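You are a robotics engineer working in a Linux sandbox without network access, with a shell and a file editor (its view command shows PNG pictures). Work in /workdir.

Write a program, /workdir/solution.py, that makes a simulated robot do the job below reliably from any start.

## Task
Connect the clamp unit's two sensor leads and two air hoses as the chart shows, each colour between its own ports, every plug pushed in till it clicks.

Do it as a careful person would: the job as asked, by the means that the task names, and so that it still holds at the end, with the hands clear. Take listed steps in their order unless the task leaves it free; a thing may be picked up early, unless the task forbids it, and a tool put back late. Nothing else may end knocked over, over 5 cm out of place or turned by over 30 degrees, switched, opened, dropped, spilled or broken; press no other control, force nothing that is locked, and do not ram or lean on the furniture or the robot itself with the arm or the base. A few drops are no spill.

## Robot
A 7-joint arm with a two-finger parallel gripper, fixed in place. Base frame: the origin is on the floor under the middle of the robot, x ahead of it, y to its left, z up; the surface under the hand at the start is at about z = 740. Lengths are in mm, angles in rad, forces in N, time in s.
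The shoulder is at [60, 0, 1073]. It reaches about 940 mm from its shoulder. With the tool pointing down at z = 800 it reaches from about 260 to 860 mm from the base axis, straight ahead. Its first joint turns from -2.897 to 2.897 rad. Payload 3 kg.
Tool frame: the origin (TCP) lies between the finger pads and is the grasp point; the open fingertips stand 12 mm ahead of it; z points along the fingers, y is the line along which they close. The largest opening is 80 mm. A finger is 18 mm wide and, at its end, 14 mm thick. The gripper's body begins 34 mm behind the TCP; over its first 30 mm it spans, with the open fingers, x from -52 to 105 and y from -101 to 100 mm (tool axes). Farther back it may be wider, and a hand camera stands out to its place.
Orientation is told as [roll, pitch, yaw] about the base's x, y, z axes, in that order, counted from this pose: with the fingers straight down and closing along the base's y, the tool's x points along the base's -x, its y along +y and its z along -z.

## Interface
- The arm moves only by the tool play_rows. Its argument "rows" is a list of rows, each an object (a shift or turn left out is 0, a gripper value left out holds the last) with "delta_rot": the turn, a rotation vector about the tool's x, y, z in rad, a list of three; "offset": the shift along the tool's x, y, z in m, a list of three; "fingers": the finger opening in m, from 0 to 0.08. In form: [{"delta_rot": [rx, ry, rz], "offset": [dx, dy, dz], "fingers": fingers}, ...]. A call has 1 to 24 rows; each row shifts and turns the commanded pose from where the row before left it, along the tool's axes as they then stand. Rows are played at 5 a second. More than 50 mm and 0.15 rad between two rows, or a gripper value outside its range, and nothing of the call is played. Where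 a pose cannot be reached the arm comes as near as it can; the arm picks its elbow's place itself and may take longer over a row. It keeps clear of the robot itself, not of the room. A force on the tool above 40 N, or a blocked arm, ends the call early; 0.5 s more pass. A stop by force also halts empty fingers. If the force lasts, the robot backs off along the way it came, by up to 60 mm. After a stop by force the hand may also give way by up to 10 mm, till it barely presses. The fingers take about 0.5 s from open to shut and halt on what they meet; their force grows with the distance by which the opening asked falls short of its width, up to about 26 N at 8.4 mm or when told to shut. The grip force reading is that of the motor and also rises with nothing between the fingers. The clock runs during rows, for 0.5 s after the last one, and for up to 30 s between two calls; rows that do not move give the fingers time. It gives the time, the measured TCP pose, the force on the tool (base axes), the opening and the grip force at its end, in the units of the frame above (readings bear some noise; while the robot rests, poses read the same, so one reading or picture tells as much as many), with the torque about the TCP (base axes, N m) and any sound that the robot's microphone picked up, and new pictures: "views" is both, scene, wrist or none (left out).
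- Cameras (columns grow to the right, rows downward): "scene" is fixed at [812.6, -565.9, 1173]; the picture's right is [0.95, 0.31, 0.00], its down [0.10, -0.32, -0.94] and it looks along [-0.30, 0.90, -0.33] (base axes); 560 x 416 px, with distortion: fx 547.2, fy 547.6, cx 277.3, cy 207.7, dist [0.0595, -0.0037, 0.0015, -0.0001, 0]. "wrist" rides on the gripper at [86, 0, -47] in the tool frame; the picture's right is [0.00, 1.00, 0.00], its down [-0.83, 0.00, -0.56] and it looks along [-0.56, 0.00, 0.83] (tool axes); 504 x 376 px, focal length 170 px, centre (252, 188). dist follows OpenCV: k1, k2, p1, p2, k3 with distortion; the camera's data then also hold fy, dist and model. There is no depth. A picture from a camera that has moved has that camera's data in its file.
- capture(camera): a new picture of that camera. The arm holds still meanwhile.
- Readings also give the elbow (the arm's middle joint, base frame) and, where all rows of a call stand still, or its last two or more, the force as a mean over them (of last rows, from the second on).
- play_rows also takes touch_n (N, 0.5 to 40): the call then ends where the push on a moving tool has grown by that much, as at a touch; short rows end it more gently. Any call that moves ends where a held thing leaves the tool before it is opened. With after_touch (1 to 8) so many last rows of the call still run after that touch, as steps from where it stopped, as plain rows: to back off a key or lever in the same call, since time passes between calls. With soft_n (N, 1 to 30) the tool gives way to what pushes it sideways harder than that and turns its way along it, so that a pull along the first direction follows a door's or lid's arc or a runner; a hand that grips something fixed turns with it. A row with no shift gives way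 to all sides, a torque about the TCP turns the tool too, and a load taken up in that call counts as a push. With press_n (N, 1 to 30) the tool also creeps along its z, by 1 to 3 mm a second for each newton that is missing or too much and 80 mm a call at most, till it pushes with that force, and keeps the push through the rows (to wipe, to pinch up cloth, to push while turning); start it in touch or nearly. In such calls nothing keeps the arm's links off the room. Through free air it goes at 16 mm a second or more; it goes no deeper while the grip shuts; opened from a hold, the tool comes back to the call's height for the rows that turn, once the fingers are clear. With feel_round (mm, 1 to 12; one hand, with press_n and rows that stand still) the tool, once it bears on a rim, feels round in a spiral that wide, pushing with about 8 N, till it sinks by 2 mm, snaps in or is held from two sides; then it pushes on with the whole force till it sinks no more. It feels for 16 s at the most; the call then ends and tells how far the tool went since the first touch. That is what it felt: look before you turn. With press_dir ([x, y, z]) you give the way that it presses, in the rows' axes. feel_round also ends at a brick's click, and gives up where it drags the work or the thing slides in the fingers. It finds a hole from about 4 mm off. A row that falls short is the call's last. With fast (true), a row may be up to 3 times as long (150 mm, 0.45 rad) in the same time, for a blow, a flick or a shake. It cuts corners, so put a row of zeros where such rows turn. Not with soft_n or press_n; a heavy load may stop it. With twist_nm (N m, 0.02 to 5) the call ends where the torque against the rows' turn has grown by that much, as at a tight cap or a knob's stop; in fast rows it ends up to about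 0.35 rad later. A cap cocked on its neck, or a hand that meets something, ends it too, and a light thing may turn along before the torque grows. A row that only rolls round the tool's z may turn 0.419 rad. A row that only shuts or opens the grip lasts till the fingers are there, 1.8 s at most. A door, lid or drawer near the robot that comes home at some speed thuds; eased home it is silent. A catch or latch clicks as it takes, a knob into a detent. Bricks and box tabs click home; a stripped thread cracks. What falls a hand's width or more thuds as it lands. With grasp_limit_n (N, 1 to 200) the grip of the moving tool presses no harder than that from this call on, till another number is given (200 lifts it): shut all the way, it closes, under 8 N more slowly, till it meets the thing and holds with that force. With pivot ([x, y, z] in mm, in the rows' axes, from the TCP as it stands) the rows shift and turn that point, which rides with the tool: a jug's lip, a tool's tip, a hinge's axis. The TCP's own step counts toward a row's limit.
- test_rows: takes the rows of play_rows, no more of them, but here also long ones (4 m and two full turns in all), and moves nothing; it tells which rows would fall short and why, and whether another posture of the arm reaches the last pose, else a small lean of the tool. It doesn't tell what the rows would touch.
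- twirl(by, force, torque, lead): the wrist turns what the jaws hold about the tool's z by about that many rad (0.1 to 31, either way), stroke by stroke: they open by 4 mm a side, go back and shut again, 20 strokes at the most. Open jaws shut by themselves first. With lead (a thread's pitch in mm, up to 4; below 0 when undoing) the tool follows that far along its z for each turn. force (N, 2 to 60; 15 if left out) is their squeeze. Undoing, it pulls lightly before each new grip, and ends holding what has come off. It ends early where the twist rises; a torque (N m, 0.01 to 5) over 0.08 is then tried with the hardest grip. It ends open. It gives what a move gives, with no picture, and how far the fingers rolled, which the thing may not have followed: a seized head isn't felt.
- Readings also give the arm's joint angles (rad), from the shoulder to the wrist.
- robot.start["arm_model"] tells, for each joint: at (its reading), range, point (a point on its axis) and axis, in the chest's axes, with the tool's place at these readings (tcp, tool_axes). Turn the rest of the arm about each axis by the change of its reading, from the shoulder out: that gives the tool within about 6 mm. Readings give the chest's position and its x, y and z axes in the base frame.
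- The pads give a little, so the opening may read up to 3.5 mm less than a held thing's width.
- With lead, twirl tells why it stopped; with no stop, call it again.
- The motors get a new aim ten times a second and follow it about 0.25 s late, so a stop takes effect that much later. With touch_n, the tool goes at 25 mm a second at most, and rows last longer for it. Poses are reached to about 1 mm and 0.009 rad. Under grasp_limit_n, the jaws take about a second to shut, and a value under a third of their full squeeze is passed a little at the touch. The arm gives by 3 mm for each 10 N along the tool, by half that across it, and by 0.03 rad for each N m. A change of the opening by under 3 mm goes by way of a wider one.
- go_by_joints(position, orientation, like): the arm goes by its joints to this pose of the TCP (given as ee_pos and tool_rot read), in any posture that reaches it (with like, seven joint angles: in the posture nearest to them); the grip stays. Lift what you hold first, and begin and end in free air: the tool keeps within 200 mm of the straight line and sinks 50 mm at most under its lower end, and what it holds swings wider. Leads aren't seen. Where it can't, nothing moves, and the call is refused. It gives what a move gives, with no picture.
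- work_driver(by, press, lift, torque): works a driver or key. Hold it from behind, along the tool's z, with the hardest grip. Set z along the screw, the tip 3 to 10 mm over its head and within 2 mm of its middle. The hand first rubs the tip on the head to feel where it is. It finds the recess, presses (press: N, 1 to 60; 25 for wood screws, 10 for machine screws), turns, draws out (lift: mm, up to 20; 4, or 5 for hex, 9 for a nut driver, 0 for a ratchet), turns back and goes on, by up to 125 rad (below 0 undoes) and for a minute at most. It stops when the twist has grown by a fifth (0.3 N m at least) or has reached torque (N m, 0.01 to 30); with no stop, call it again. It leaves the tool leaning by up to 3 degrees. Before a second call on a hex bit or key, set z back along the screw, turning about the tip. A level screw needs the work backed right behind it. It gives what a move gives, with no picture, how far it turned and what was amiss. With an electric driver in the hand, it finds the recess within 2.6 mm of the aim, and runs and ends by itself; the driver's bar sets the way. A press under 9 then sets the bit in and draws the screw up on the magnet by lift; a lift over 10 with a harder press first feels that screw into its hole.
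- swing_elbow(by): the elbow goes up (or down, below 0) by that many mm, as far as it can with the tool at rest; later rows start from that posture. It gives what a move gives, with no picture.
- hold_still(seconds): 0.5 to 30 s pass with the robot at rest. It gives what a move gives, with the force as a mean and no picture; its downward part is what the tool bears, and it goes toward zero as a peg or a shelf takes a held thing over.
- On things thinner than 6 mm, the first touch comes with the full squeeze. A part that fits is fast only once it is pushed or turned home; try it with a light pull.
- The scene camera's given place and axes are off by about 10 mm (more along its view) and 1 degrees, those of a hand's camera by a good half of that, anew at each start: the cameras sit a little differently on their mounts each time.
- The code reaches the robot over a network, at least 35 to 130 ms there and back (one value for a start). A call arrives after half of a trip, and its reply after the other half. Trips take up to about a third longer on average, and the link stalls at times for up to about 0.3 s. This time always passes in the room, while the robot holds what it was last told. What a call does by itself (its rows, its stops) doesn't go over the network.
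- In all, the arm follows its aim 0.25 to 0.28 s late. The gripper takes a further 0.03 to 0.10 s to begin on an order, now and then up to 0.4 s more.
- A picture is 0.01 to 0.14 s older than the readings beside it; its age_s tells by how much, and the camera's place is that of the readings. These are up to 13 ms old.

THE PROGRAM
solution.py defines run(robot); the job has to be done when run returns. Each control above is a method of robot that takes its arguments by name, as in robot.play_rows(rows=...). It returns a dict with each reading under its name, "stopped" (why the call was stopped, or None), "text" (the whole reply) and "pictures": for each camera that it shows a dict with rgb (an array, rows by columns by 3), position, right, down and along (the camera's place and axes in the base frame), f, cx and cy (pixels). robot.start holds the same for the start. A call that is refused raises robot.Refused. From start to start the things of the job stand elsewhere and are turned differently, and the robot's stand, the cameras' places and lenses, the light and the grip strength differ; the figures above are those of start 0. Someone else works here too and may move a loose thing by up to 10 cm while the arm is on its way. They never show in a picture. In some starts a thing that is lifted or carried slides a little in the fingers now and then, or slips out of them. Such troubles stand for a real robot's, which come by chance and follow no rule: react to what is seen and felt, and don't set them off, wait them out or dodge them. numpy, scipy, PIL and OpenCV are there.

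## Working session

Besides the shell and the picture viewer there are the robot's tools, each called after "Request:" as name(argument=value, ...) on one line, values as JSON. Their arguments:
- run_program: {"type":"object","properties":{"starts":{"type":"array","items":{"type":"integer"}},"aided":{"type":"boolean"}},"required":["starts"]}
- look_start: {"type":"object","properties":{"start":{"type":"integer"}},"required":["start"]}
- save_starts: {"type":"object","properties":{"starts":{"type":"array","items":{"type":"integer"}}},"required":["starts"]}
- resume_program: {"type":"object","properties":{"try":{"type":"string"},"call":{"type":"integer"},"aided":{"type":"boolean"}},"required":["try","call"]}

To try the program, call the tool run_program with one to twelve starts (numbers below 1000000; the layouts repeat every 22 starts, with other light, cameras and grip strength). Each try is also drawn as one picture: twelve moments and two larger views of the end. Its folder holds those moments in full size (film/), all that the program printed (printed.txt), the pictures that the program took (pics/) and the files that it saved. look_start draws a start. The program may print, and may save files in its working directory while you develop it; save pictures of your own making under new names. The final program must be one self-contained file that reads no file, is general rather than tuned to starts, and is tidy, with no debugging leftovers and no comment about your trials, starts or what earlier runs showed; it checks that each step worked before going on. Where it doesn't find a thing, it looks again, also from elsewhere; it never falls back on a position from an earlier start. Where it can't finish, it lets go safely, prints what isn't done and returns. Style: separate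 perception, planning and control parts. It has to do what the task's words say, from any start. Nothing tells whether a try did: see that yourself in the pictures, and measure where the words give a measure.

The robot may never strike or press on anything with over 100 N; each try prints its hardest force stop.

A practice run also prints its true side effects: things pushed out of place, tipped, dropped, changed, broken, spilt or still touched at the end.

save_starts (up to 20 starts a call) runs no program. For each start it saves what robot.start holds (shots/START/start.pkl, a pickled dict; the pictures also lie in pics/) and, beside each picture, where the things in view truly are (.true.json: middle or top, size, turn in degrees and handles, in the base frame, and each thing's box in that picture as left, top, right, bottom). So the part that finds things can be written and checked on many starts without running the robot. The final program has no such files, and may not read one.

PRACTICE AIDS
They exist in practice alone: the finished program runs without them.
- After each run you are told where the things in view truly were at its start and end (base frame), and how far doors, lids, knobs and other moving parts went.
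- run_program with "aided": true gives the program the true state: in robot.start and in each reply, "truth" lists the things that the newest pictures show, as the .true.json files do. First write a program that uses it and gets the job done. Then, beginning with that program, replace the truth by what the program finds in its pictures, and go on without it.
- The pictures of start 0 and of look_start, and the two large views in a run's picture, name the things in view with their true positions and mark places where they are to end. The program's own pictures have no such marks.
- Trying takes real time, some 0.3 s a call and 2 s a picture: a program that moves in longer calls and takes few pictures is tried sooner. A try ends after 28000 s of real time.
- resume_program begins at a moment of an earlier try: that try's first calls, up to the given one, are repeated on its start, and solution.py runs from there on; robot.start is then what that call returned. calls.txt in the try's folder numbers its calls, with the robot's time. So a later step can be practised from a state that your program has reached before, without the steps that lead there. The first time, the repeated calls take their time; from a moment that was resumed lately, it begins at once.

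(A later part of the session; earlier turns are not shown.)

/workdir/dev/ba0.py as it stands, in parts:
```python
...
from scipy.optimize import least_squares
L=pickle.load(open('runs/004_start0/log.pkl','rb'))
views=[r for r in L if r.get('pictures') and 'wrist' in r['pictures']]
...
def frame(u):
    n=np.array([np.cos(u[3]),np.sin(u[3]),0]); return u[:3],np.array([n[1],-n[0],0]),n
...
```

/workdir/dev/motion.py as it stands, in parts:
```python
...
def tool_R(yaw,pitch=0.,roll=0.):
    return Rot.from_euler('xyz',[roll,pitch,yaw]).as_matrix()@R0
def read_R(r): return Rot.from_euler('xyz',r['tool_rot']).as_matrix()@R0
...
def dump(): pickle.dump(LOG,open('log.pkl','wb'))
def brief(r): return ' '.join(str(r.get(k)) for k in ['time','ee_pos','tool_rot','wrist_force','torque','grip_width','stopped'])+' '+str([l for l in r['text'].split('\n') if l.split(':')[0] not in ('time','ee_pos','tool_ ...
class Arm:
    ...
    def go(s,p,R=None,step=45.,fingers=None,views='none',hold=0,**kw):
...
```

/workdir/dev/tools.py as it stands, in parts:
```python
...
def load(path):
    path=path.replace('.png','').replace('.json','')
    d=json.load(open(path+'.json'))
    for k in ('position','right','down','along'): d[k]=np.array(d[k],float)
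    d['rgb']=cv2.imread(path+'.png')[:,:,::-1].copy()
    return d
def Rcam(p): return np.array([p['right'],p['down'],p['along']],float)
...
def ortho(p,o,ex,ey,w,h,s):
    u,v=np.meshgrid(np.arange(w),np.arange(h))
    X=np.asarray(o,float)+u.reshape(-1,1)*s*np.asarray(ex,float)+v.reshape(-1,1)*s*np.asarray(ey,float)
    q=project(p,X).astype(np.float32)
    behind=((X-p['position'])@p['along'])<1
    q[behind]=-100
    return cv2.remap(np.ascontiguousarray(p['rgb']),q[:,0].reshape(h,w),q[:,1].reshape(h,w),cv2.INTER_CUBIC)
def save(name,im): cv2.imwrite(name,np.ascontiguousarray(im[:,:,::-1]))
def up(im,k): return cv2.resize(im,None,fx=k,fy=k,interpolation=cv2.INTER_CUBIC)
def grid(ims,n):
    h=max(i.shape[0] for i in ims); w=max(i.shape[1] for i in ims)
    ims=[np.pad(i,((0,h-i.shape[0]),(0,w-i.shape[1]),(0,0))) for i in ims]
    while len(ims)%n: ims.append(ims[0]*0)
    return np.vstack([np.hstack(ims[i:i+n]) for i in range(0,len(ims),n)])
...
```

View /workdir/v/a.png

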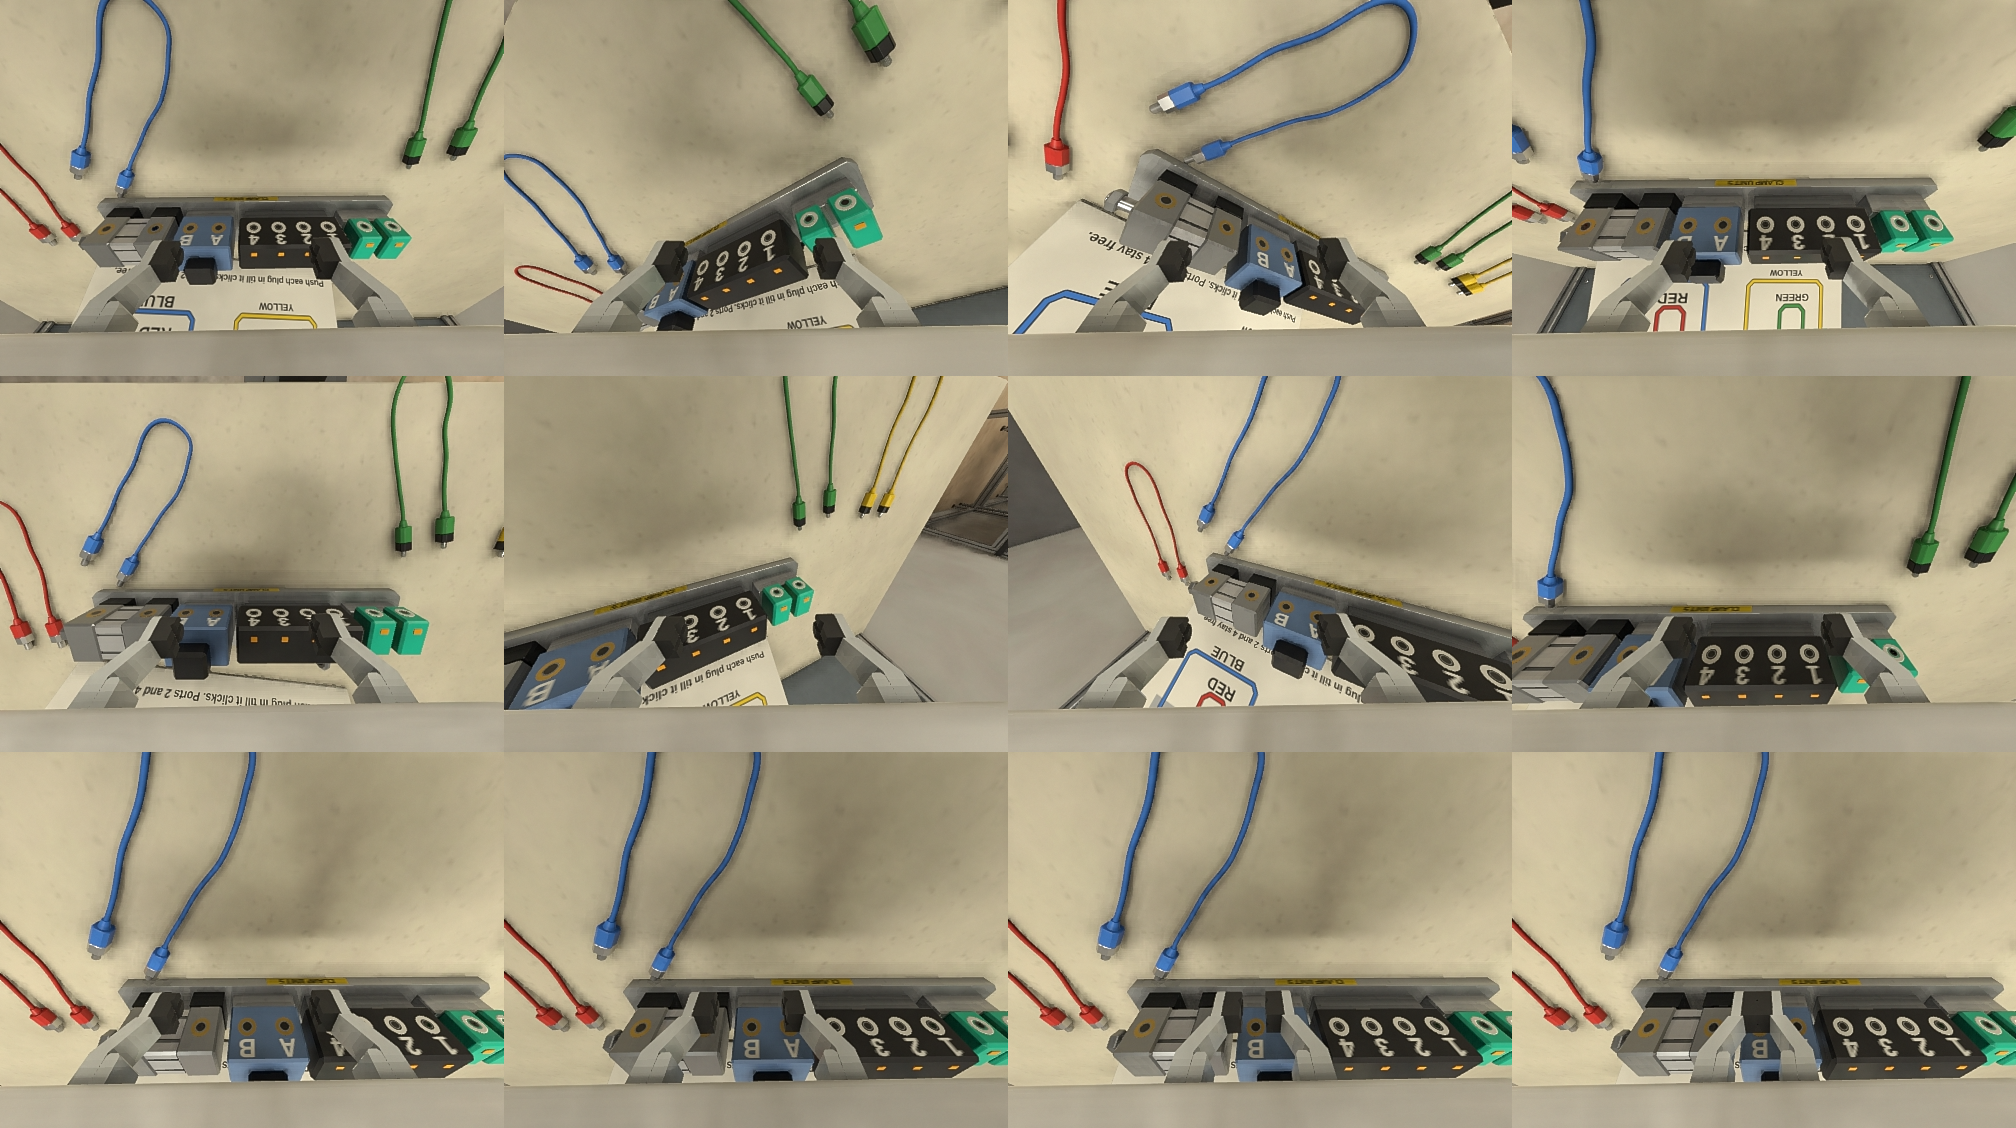

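```bash
cd /workdir; cat >> dev/ba0.py <<'EOF'
print('---')
yaw=np.radians(46); n0=np.array([np.cos(yaw),np.sin(yaw),0]); t0=np.array([n0[1],-n0[0],0]); o0=np.array([468,433.5,0.])
cmd=[(o0+t0*s-n0*b+Z*z,tool_R(yaw+np.radians(dy),np.radians(pit),np.radians(rol))) for s,b,z,dy,pit,rol in [(170,70,880,0,0,0),(60,50,850,-35,0,0),(280,50,850,35,0,0),(170,60,840,0,-20,0),(170,40,880,0,20,0),(100,60,870,0,0,25),(240,60,870,0,0,-25),(120,70,820,0,0,0),(240,70,820,0,0,0)]]
rr=views[2:27:3]
M=np.mean([read_R(r).T@(r['pictures']['wrist']['position']-r['ee_pos']) for r in rr],0)
MR=Rot.from_matrix([read_R(r).T@Rcam(r['pictures']['wrist']).T for r in rr]).mean().as_matrix()
print(M,MR)
o,t,n=frame(u)
for a,((p,R),r) in enumerate(zip(cmd,rr)):
    w=r['pictures']['wrist']; Rc=Rcam(w).T@MR.T; pc=w['position']-Rc@M
    print((r['ee_pos']-p).round(2),(pc-p).round(2),(Rot.from_matrix(read_R(r)@R.T).as_rotvec()*1000).round(1),(Rot.from_matrix(Rc@R.T).as_rotvec()*1000).round(1))
for nm,src in [('cmd',cmd),('read',[(np.array(r['ee_pos']),read_R(r)) for r in rr])]:
    sel=[]
    for (p,R),r in zip(src,rr):
        w=dict(r['pictures']['wrist']); w['position']=p+R@M; w['right'],w['down'],w['along']=(R@MR).T; sel.append(w)
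    s=least_squares(res,np.r_[d,u,dp.ravel()],loss='soft_l1',f_scale=0.3,x_scale='jac'); print(nm,np.sqrt((s.fun[:-30]**2).mean()),s.x[:11].round(4))
EOF
python3 dev/ba0.py | sed -n '/---/,$p'
```

```text
---
[ 85.22073395   0.49864901 -47.80469233] [[ 2.55180563e-04 -8.28158032e-01 -5.60494611e-01]
 [ 9.99998426e-01 -7.72711319e-04  1.59699528e-03]
 [-1.75566500e-03 -5.60494136e-01  8.28156532e-01]]
[-0.06 -0.55 -0.8 ] [-0.04 -0.39 -0.84] [ 1.4  1.4 -2.9] [ 0.4  1.  -3.5]
[ 0.27 -1.95 -1.1 ] [-0.36 -2.12 -1.25] [-3.9 -0.8  0. ] [-4.8 -0.3 -0.1]
[-0.58 -0.13  0.2 ] [-0.12  0.28  0.4 ] [-0.7  2.1 -1.7] [ 0.6  3.  -0.9]
[-0.01 -0.35 -0.8 ] [ 0.06 -0.05 -0.79] [-0.   0.   4.1] [-0.3 -0.2  2.7]
[ 0.6   0.27 -0.4 ] [ 0.37  0.12 -0.18] [-1.3 -1.4  0.8] [-1.3 -1.1  1.1]
[-0.95 -1.57 -0.6 ] [-0.95 -1.36 -0.6 ] [-0.2 -0.2 -1.9] [ 0.4 -0.2 -2.7]
[ 0.54 -0.82  0.1 ] [ 0.38 -0.81  0.23] [-0.5  2.3  3.1] [0.2 2.1 4.7]
[-0.79 -1.29 -0.1 ] [-0.8  -1.46 -0.31] [0.  0.  2.1] [-0.7  1.1  1.8]
[ 0.88 -0.23  0.  ] [ 0.98 -0.06  0.04] [0.  0.  1.1] [-0.1  0.8  1.9]
cmd 0.31017387910258976 [ 5.649100e+00  1.768700e+00 -9.666400e+00  6.000000e-03  3.200000e-03
 -2.830000e-02  1.050000e-02  4.663727e+02  4.367516e+02  7.924065e+02
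  7.756000e-01]
read 0.12711756127985796 [ 4.250800e+00  1.841500e+00 -9.433700e+00  1.700000e-03  3.000000e-04
 -1.800000e-02  4.300000e-03  4.644078e+02  4.338053e+02  7.922321e+02
  7.858000e-01]
```

```bash
cd /workdir; cat > dev/geo.py <<'EOF'
import sys; sys.path.insert(0,'dev')
from tools import *
from motion import *
L=pickle.load(open('runs/004_start0/log.pkl','rb'))
views=[r for r in L if r.get('pictures') and 'wrist' in r['pictures']]
def corr(p,d):
    q=dict(p); C=Rcam(p); q['position']=p['position']+d[:3]@C; C=Rot.from_rotvec(d[3:6]).as_matrix()@C
    q['right'],q['down'],q['along']=C; return q
d0=np.array([4.85,1.95,-8.85,0,0.001,-0.0168])
V=[corr(r['pictures']['wrist'],d0) for r in views]
yaw=0.787;n=np.array([np.cos(yaw),np.sin(yaw),0]); t=np.array([n[1],-n[0],0]); o=np.array([463.9,433.9,792.1])
def ruler(im,s,x0,y0,step=5,sy=1):
    im=im.copy()
    for k in range(-200,500,step):
        u=int(round((k-x0)/s)); v=int(round((k-y0)/s*sy))
        if 0<=u<im.shape[1]:
            cv2.line(im,(u,0),(u,8),(255,0,255),1); cv2.putText(im,str(k),(u-8,20),0,0.35,(255,0,255),1)
            for vv in range(0,im.shape[0],8): im[vv,u]=(255,0,255)
        if 0<=v<im.shape[0]:
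            cv2.putText(im,str(k),(0,v+3),0,0.35,(255,0,255),1); im[v,::8]=(255,0,255)
    return im
if __name__=='__main__':
  ims=[]
  for c,y,vs in [((353,421,747),58,[5,14]),((685,122,747),10,[8,14])]:
    a=np.array([np.cos(np.radians(y)),np.sin(np.radians(y)),0]); b=np.array([a[1],-a[0],0])
    for v in vs:
        print((V[v]['position']-c)@np.array([a,b,Z]).T)
        ims.append(ruler(ortho(V[v],np.array(c)-a*40-b*15,a,b,800,300,0.1),0.1,-40,-15))
  save('v/a.png',grid(ims,2))
EOF
python3 dev/geo.py
```

```text
[-48.10602177  71.4373724  158.00919   ]
[-64.10360685 230.52512241 215.958935  ]
[-69.34827134  -6.79526123 159.64494   ]
[-146.61550234 -150.21903447  215.958935  ]
```

View /workdir/v/a.png

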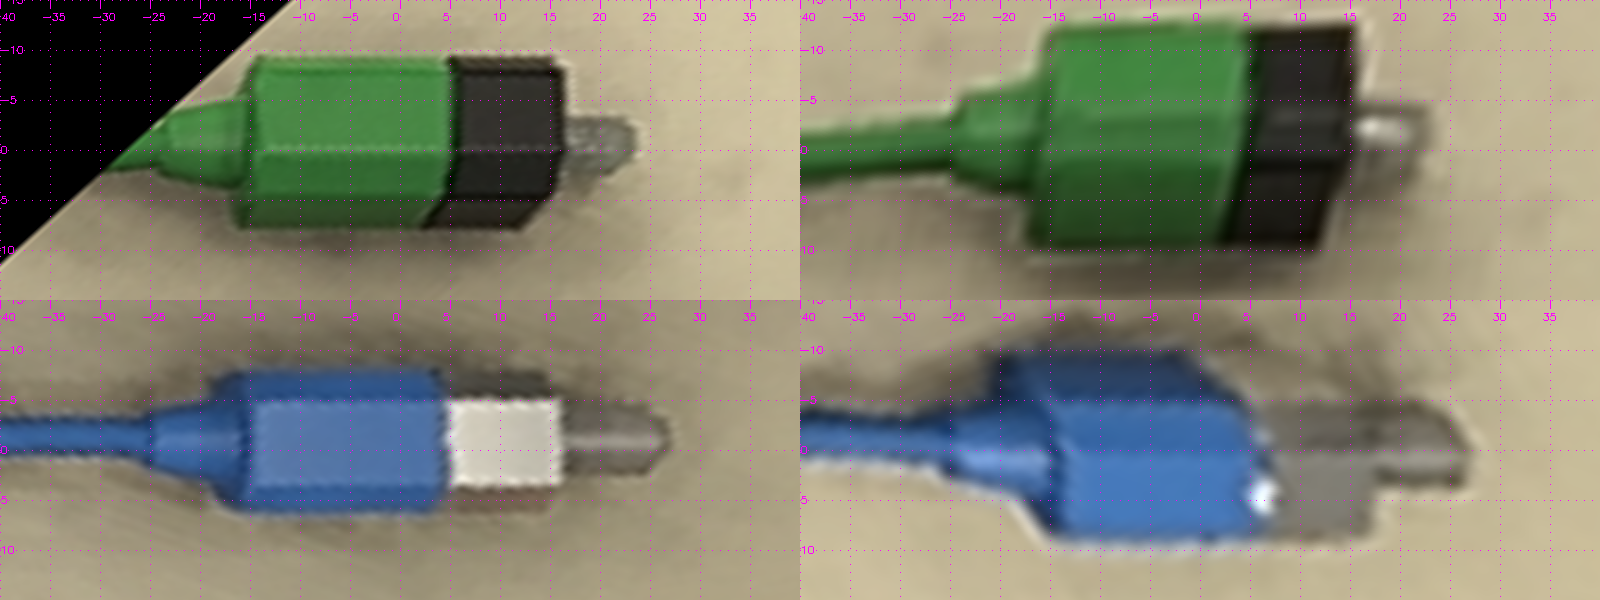

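```bash
cd /workdir; cat > dev/geo2.py <<'EOF'
from geo import *
ims=[]
# vertical plane 12 mm behind the face, and top plane
for v,b in [(11,0),(2,0)]:
    ims.append(ruler(ortho(V[v],o-t*50+Z*60+n*b,t,-Z,1500,400,0.3),0.3,-50,60,10,-1))
for v,z in [(14,28),(14,-42)]:
    ims.append(ruler(ortho(V[v],o-t*50+Z*z+n*70,t,-n,1500,370,0.3),0.3,-50,70,10,-1))
save('v/a.png',grid(ims,1))
for v in (2,11,14): print((V[v]['position']-o)@np.array([t,n,Z]).T)
sc=views[-1]['pictures']['scene']
ims=[up(sc['rgb'][130:330,200:440],4)]
for s,box in [(15,(0,120,170,370)),(4,(0,200,0,200))]:
    ims.append(up(load(f'shots/{s}/pics/000_scene')['rgb'][box[0]:box[1],box[2]:box[3]],4))
ims.append(up(load(f'shots/15/pics/000_scene')['rgb'][160:290,120:330],4))
save('v/b.png',grid(ims,2))
EOF
cd dev; ln -sfn ../runs runs; ln -sfn ../v v; ln -sfn ../shots shots; python3 geo2.py
```

```text
[ 170.33794718 -153.59030452  143.336825  ]
[ 170.74986755 -157.22436296   69.67634   ]
[169.58306016 -98.41535623 170.858935  ]
```

View /workdir/v/a.png

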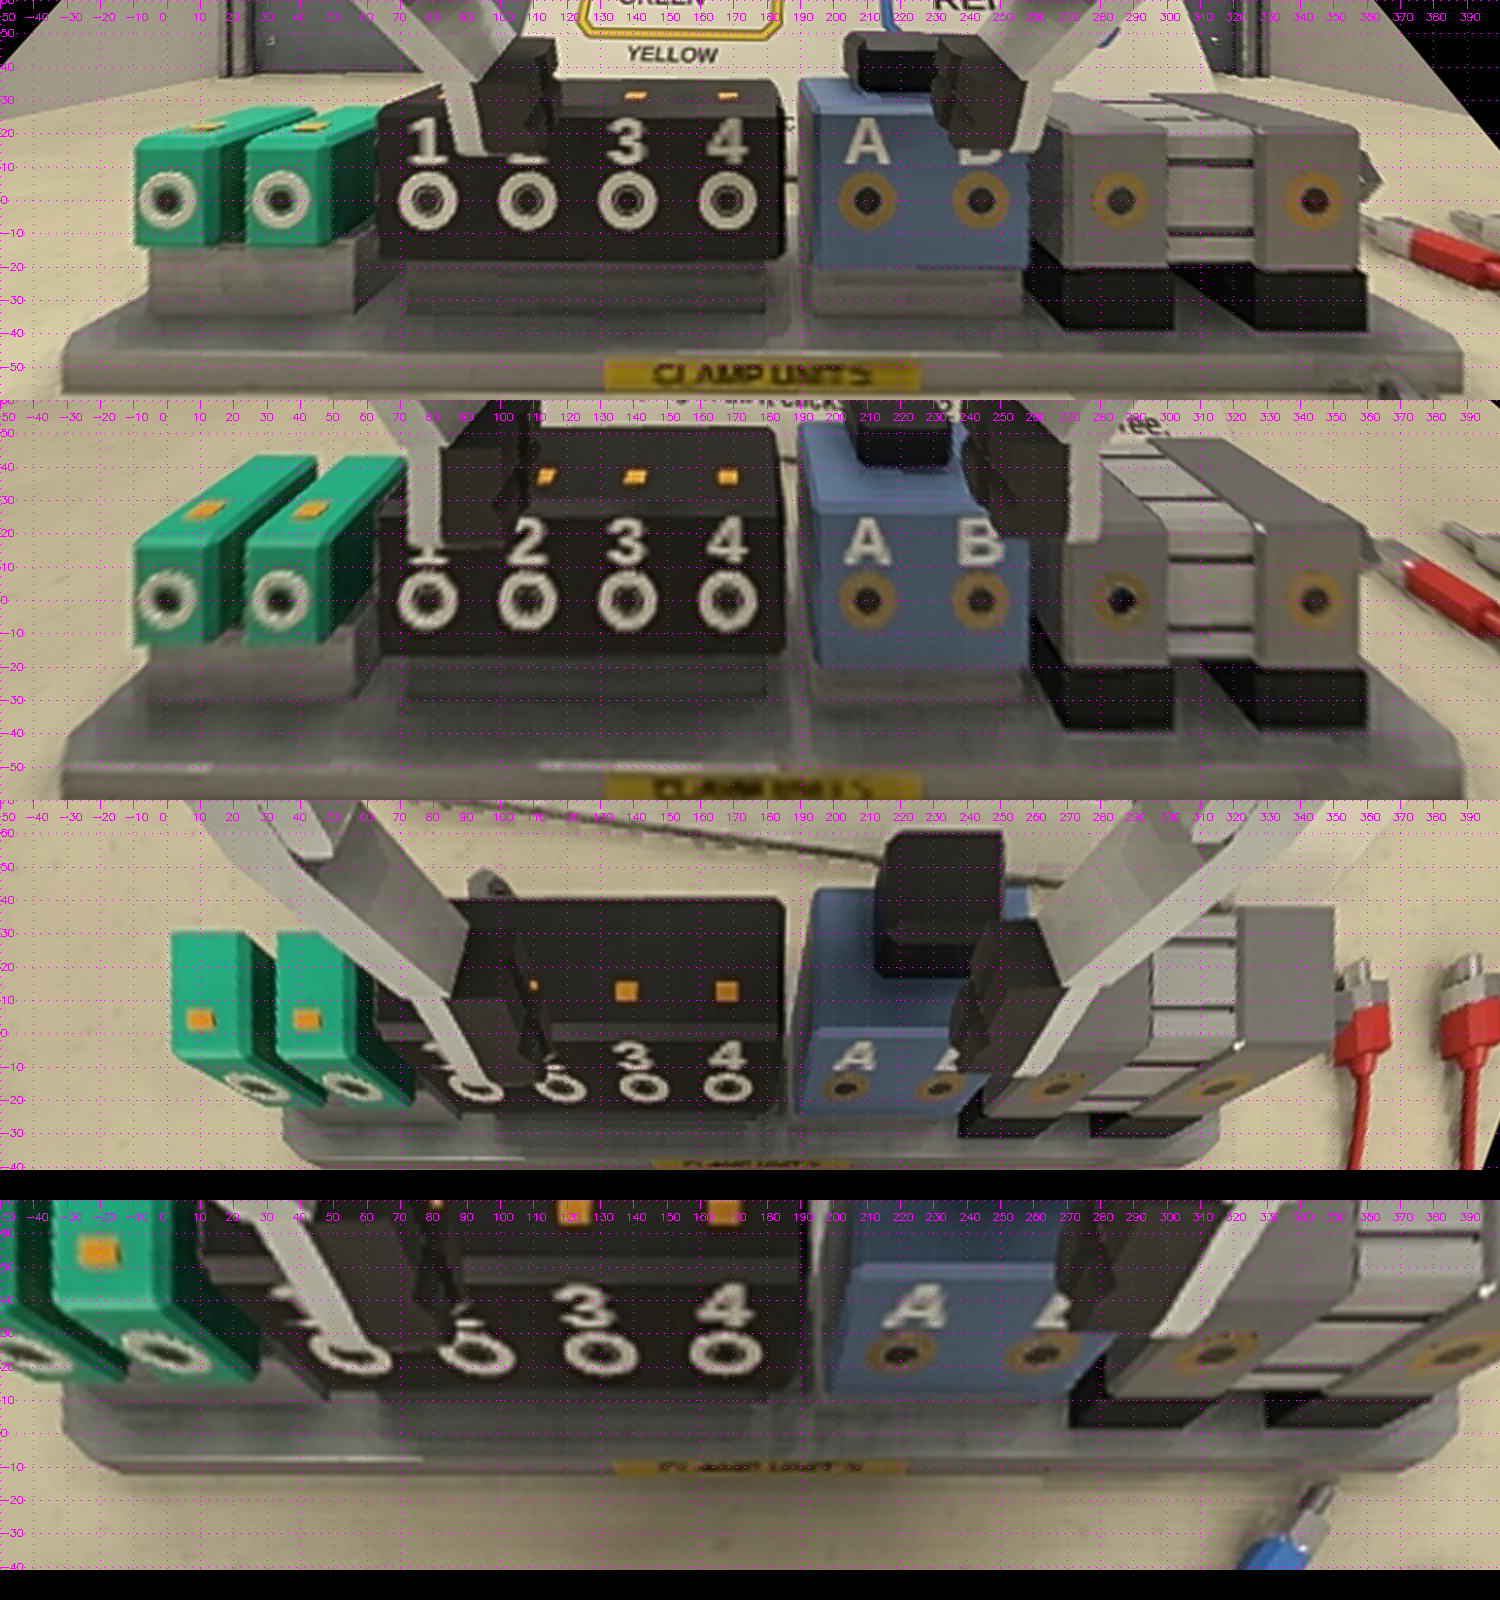

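View /workdir/v/b.png

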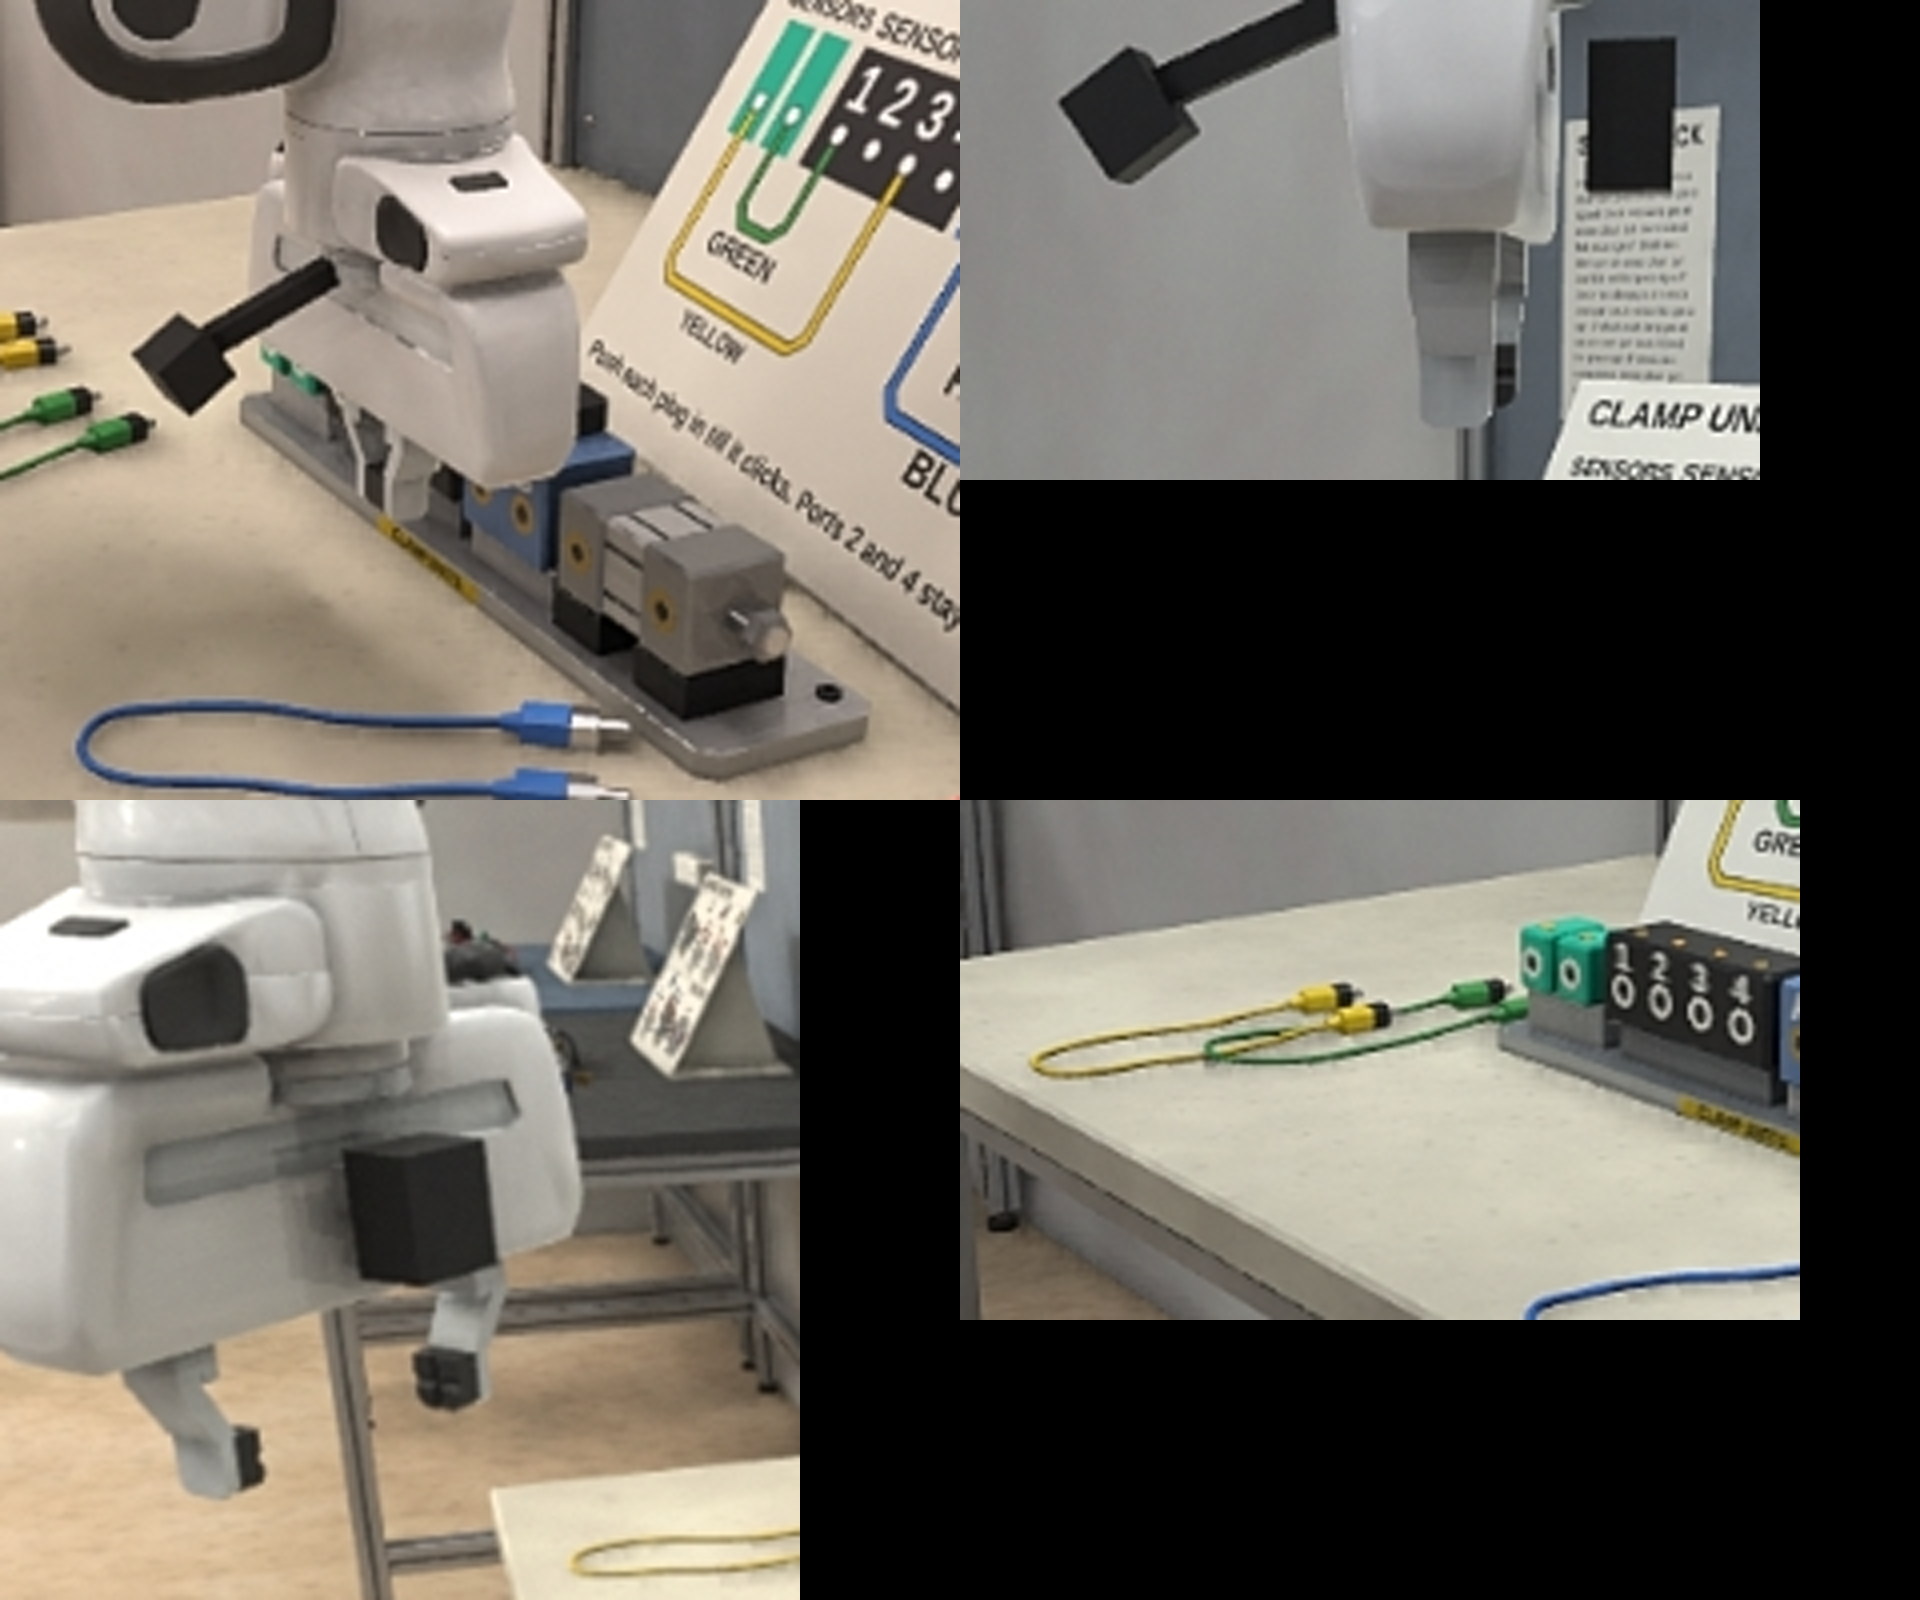

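```bash
cd /workdir; cat >> dev/motion.py <<'EOF'
    def settle(s,p,R=None,tol=0.3,n=3,views='none'):
        R=s.R if R is None else R
        for i in range(n):
            e=np.asarray(p)-s.last['ee_pos']; er=Rot.from_matrix(R@read_R(s.last).T)
            print('   settle',e.round(2),(er.as_rotvec()*1000).round(1))
            if np.linalg.norm(e)<tol and er.magnitude()<0.004: break
            s.go(s.p+e,er.as_matrix()@s.R)
EOF
cat dev/motion.py > solution.py; cat >> solution.py <<'EOF'
def hv(d): return np.array([np.cos(np.radians(d)),np.sin(np.radians(d)),0])
def run(robot):
    a=Arm(robot)
    yaw=0.787;n=np.array([np.cos(yaw),np.sin(yaw),0]); t=np.array([n[1],-n[0],0]); o=np.array([463.9,433.9,792.1])
    c=np.array([395,394,747.])-hv(58)*3; R=tool_R(np.radians(58))
    a.go(c+Z*60,R,fingers=30); a.go(c+Z*20,R,step=20); a.settle(c+Z*20,R)
    print(brief(a.go(a.p-Z*13.5,step=5,views='wrist')))
    r=a.go(a.p,fingers=0,hold=3,views='wrist'); print(brief(r),r['finger_force']); gz=r['ee_pos'][2]-747
    print(brief(a.go(a.p+Z*50,step=15,views='both')))
    R=tool_R(yaw); tip=27.
    P=o+t*78-n*(tip+5)+Z*gz
    print(brief(a.go(P-n*25,R,step=20,views='both')))
    a.go(P,R,step=10); a.settle(P,R,n=5)
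    print(brief(a.go(a.p,hold=3,views='both')))
    F=np.array([t,n,Z])
    for k in range(16):
        r=a.go(a.p+n*1.5,hold=3,views='wrist' if k%4==3 else 'none')
        print((F@(r['ee_pos']-o)).round(1),(F@r['wrist_force']).round(1),(F@r['torque']).round(2),brief(r).split('None')[-1],r['grip_width'])
        if r['stopped'] or -n@r['wrist_force']>28: break
    for k in range(5):
        r=a.go(a.p-n*1.5,hold=3)
        print((F@(r['ee_pos']-o)).round(1),(F@r['wrist_force']).round(1),(F@r['torque']).round(2),brief(r).split('None')[-1],r['grip_width'])
        if n@r['wrist_force']>5: break
    print(brief(a.go(a.p,fingers=20,hold=2)))
    print(brief(a.go(a.p+Z*60,step=15,views='both')))
    print(brief(a.go(a.p+Z*40-n*60,fingers=80,views='both')))
    dump()
EOF
```

```text
(no output)
```

Request:
run_program(starts=[0], aided=true)

```text
start 0: the program ran to its end; ended at 52 s after 40 calls; force stops 0; side effects: none; picture: runs/005_start0/film.png
truly, at the start (base frame, mm): yellow sensor lead middle [201.0, 440.0, 743.0]; yellow sensor plug middle [270.0, 527.0, 747.0], turned -51.0 degrees; yellow sensor plug middle [301.0, 489.0, 747.0], turned -51.0 degrees; green sensor lead middle [316.0, 316.0, 743.0]; green sensor plug middle [353.0, 421.0, 747.0], turned -32.0 degrees; green sensor plug middle [395.0, 394.0, 747.0], turned -32.0 degrees; blue air hose middle [573.0, 127.0, 743.0]; blue air plug middle [676.0, 171.0, 747.0], turned -80.0 degrees; blue air plug middle [685.0, 122.0, 747.0], turned -80.0 degrees; red air hose middle [772.0, 54.0, 743.0]; red air plug middle [826.0, 153.0, 747.0], turned -42.0 degrees; red air plug middle [863.0, 120.0, 747.0], turned -42.0 degrees
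truly, at the end (base frame, mm): yellow sensor lead middle [201.0, 440.0, 743.0]; yellow sensor plug middle [270.0, 527.0, 747.0], turned -51.0 degrees; yellow sensor plug middle [301.0, 489.0, 747.0], turned -51.0 degrees; green sensor lead middle [398.0, 301.0, 756.0]; green sensor plug middle [355.0, 421.0, 747.0], turned -5.0 degrees; green sensor plug middle [510.0, 368.0, 792.0], turned -45.0 degrees; blue air hose middle [573.0, 127.0, 743.0]; blue air plug middle [676.0, 171.0, 747.0], turned -80.0 degrees; blue air plug middle [685.0, 122.0, 747.0], turned -80.0 degrees; red air hose middle [772.0, 54.0, 743.0]; red air plug middle [826.0, 153.0, 747.0], turned -42.0 degrees; red air plug middle [863.0, 120.0, 747.0], turned -42.0 degrees; wiring chart middle [795.0, 427.0, 873.0], turned -53.0 degrees
0.17, 0.27]']
[ 78.2 -30.6   8.2] [-0.4  0.7  0.3] [-0.   -0.01  0.02]  ['mean force: [-0.07, 0.15, -0.41]'] 13.4
[ 77.6 -29.    7.9] [-0.2  0.9  0. ] [ 0.04 -0.01 -0.01]  ['mean force: [0.19, 0.03, -0.08]'] 13.4
[ 78.7 -27.5   7.5] [ 2.8 -0.1 -3.2] [-0.11 -0.01 -0.04]  ['mean force: [0.4, -2.05, -2.64]'] 13.4
[ 78.6 -26.7   7.5] [ 2.2 -1.9 -3. ] [-0.05 -0.04 -0.09]  ['mean force: [0.25, -2.47, -2.41]'] 13.4
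[ 78.7 -25.4   7.7] [ 3.2 -3.  -2. ] [-0.06  0.   -0.04]  ['mean force: [-1.15, -3.3, -2.12]'] 13.4
[ 78.6 -24.2   7.8] [ 2.3 -5.2 -2.3] [-0.08 -0.05 -0.07]  ['mean force: [-1.44, -5.09, -1.69]'] 13.4
[ 78.6 -23.5   7.8] [ 2.8 -6.4 -0.9] [-0.06 -0.01 -0.09]  ['mean force: [-2.57, -5.96, -0.86]'] 13.4
[ 78.9 -22.5   7.8] [ 3.2 -8.8  0.7] [-0.08  0.   -0.07]  ['mean force: [-4.46, -8.86, 0.22]'] 13.4
[ 78.8 -20.3   7.6] [ 1.6 -8.3 -0.3] [-0.01  0.03 -0.08]  ['mean force: [-3.87, -7.41, -0.18]'] 13.4
[ 78.6 -19.1   7.6] [ 2.5 -6.9  0. ] [-0.1  -0.01 -0.03]  ['mean force: [-4.55, -6.7, -0.12]', 'heard: snap'] 13.4
[ 78.7 -18.2   7.5] [ 1.3 -8.1  0.4] [-0.05 -0.05 -0.04]  ['mean force: [-4.58, -6.92, 0.21]'] 13.4
[ 78.7 -18.2   7.5] [  0.7 -10.    1.7] [-0.01 -0.01 -0.03]  ['mean force: [-6.2, -8.37, 0.87]'] 13.4
[ 78.7 -18.2   7.5] [  1.  -17.    3.6] [ 0.01 -0.01 -0.03]  ['mean force: [-11.25, -13.18, 2.98]'] 13.4
[ 78.7 -18.1   7.5] [ -0.3 -20.5   4. ] [ 0.06 -0.01  0.03]  ['mean force: [-13.61, -14.66, 4.03]'] 13.4
[ 78.7 -17.8   7. ] [  0.2 -25.9   6.6] [ 0.01  0.01 -0.02]  ['mean force: [-18.49, -18.6, 6.83]'] 13.4
[ 78.7 -17.6   7. ] [  2.1 -30.3   7.5] [-0.06  0.03 -0.04]  ['mean force: [-21.09, -22.41, 7.22]'] 13.4
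[ 78.6 -17.7   7. ] [  1.6 -28.2   6.9] [-0.07 -0.01 -0.04]  ['mean force: [-18.96, -21.1, 6.23]'] 13.4
[ 78.6 -17.7   7. ] [  1.4 -23.4   4.7] [-0.08 -0.01  0.  ]  ['mean force: [-15.94, -17.56, 5.05]'] 13.4
[ 78.7 -17.7   7. ] [  1.3 -17.    2.8] [-0.08 -0.06 -0.05]  ['mean force: [-11.16, -13.25, 2.99]'] 13.4
[ 78.6 -17.7   6.9] [  2.8 -13.4   2.3] [-0.12 -0.04 -0.05]  ['mean force: [-8.07, -11.4, 2.01]'] 13.4
[ 78.7 -17.7   6.9] [ 1.  -9.8  1.3] [-0.13  0.01 -0.02]  ['mean force: [-6.11, -7.96, 0.85]'] 13.4
49.4 [507.0, 365.8, 799.0] [0.005, 0.007, 0.787] [0.2, -0.1, -0.5] [0.03, 0.02, 0.0] 19.7 None ['mean force: [0.08, -0.25, -0.03]']
50.8 [509.4, 368.2, 861.4] [0.002, -0.005, 0.785] [0.1, 0.2, -0.3] [-0.02, 0.02, 0.0] 19.7 None []
52.3 [467.5, 325.2, 900.0] [0.002, -0.003, 0.785] [-0.8, 0.2, -0.2] [0.01, -0.02, 0.02] 80.3 None []
```

```bash
cd /workdir; cat runs/005_start0/printed.txt | cut -c1-260
```

```text
   settle [-0.79  0.66  0.2 ] [ 2.8  0.6 -0.7]
   settle [0.81 0.36 0.1 ] [-5.  -0.4  0.3]
   settle [-0.29 -1.04  0.1 ] [3.3 1.5 0.3]
6.8 [393.2, 390.7, 754.4] [-0.003, 0.002, 1.012] [0.5, -0.1, -0.5] [0.01, 0.01, -0.03] 29.4 None []
8.4 [393.1, 390.8, 754.5] [0.0, 0.0, 1.012] [-0.6, 0.2, 1.1] [0.03, 0.0, -0.01] 13.4 None ['mean force: [-0.25, 0.04, -0.1]'] 25.4
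9.8 [393.9, 391.5, 803.0] [0.0, 0.0, 1.012] [-0.3, -0.5, -1.1] [0.03, 0.03, -0.01] 13.4 None []
11.6 [478.6, 338.8, 800.6] [-0.002, 0.002, 0.789] [0.8, -0.2, 0.4] [0.0, 0.01, -0.01] 13.4 None []
   settle [-0.15 -0.43  0.  ] [ 2.8  0.  -2. ]
   settle [ 0.05 -0.33  0.  ] [ 2.8  0.  -2. ]
   settle [-0.15  0.77  0.1 ] [-5.  -2.1  7. ]
   settle [-0.25  0.77  0.1 ] [ 2.8  0.  -2. ]
   settle [ 0.95 -0.33  0.4 ] [ 3.5  0.7 -2. ]
18.1 [496.5, 356.6, 800.3] [0.005, -0.002, 0.789] [0.1, 0.0, -0.6] [0.01, 0.02, 0.0] 13.4 None ['mean force: [0.15, -0.17, 0.27]']
[ 78.2 -30.6   8.2] [-0.4  0.7  0.3] [-0.   -0.01  0.02]  ['mean force: [-0.07, 0.15, -0.41]'] 13.4
[ 77.6 -29.    7.9] [-0.2  0.9  0. ] [ 0.04 -0.01 -0.01]  ['mean force: [0.19, 0.03, -0.08]'] 13.4
[ 78.7 -27.5   7.5] [ 2.8 -0.1 -3.2] [-0.11 -0.01 -0.04]  ['mean force: [0.4, -2.05, -2.64]'] 13.4
[ 78.6 -26.7   7.5] [ 2.2 -1.9 -3. ] [-0.05 -0.04 -0.09]  ['mean force: [0.25, -2.47, -2.41]'] 13.4
[ 78.7 -25.4   7.7] [ 3.2 -3.  -2. ] [-0.06  0.   -0.04]  ['mean force: [-1.15, -3.3, -2.12]'] 13.4
[ 78.6 -24.2   7.8] [ 2.3 -5.2 -2.3] [-0.08 -0.05 -0.07]  ['mean force: [-1.44, -5.09, -1.69]'] 13.4
[ 78.6 -23.5   7.8] [ 2.8 -6.4 -0.9] [-0.06 -0.01 -0.09]  ['mean force: [-2.57, -5.96, -0.86]'] 13.4
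[ 78.9 -22.5   7.8] [ 3.2 -8.8  0.7] [-0.08  0.   -0.07]  ['mean force: [-4.46, -8.86, 0.22]'] 13.4
[ 78.8 -20.3   7.6] [ 1.6 -8.3 -0.3] [-0.01  0.03 -0.08]  ['mean force: [-3.87, -7.41, -0.18]'] 13.4
[ 78.6 -19.1   7.6] [ 2.5 -6.9  0. ] [-0.1  -0.01 -0.03]  ['mean force: [-4.55, -6.7, -0.12]', 'heard: snap'] 13.4
[ 78.7 -18.2   7.5] [ 1.3 -8.1  0.4] [-0.05 -0.05 -0.04]  ['mean force: [-4.58, -6.92, 0.21]'] 13.4
[ 78.7 -18.2   7.5] [  0.7 -10.    1.7] [-0.01 -0.01 -0.03]  ['mean force: [-6.2, -8.37, 0.87]'] 13.4
[ 78.7 -18.2   7.5] [  1.  -17.    3.6] [ 0.01 -0.01 -0.03]  ['mean force: [-11.25, -13.18, 2.98]'] 13.4
[ 78.7 -18.1   7.5] [ -0.3 -20.5   4. ] [ 0.06 -0.01  0.03]  ['mean force: [-13.61, -14.66, 4.03]'] 13.4
[ 78.7 -17.8   7. ] [  0.2 -25.9   6.6] [ 0.01  0.01 -0.02]  ['mean force: [-18.49, -18.6, 6.83]'] 13.4
[ 78.7 -17.6   7. ] [  2.1 -30.3   7.5] [-0.06  0.03 -0.04]  ['mean force: [-21.09, -22.41, 7.22]'] 13.4
[ 78.6 -17.7   7. ] [  1.6 -28.2   6.9] [-0.07 -0.01 -0.04]  ['mean force: [-18.96, -21.1, 6.23]'] 13.4
[ 78.6 -17.7   7. ] [  1.4 -23.4   4.7] [-0.08 -0.01  0.  ]  ['mean force: [-15.94, -17.56, 5.05]'] 13.4
[ 78.7 -17.7   7. ] [  1.3 -17.    2.8] [-0.08 -0.06 -0.05]  ['mean force: [-11.16, -13.25, 2.99]'] 13.4
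[ 78.6 -17.7   6.9] [  2.8 -13.4   2.3] [-0.12 -0.04 -0.05]  ['mean force: [-8.07, -11.4, 2.01]'] 13.4
[ 78.7 -17.7   6.9] [ 1.  -9.8  1.3] [-0.13  0.01 -0.02]  ['mean force: [-6.11, -7.96, 0.85]'] 13.4
49.4 [507.0, 365.8, 799.0] [0.005, 0.007, 0.787] [0.2, -0.1, -0.5] [0.03, 0.02, 0.0] 19.7 None ['mean force: [0.08, -0.25, -0.03]']
50.8 [509.4, 368.2, 861.4] [0.002, -0.005, 0.785] [0.1, 0.2, -0.3] [-0.02, 0.02, 0.0] 19.7 None []
52.3 [467.5, 325.2, 900.0] [0.002, -0.003, 0.785] [-0.8, 0.2, -0.2] [0.01, -0.02, 0.02] 80.3 None []
```

```bash
cd /workdir; python3 -c "
import sys; sys.path.insert(0,'dev')
from tools import *
L=pickle.load(open('runs/005_start0/log.pkl','rb'))
V=[r['pictures']['wrist']['rgb'] for r in L if r.get('pictures') and 'wrist' in r['pictures']]
print(len(V))
save('v/a.png',grid([V[2],V[3],V[10]]+[up(V[i][200:326,168:336],3) for i in (0,1,2,4,6,8)],3))
"
```

```text
11
```

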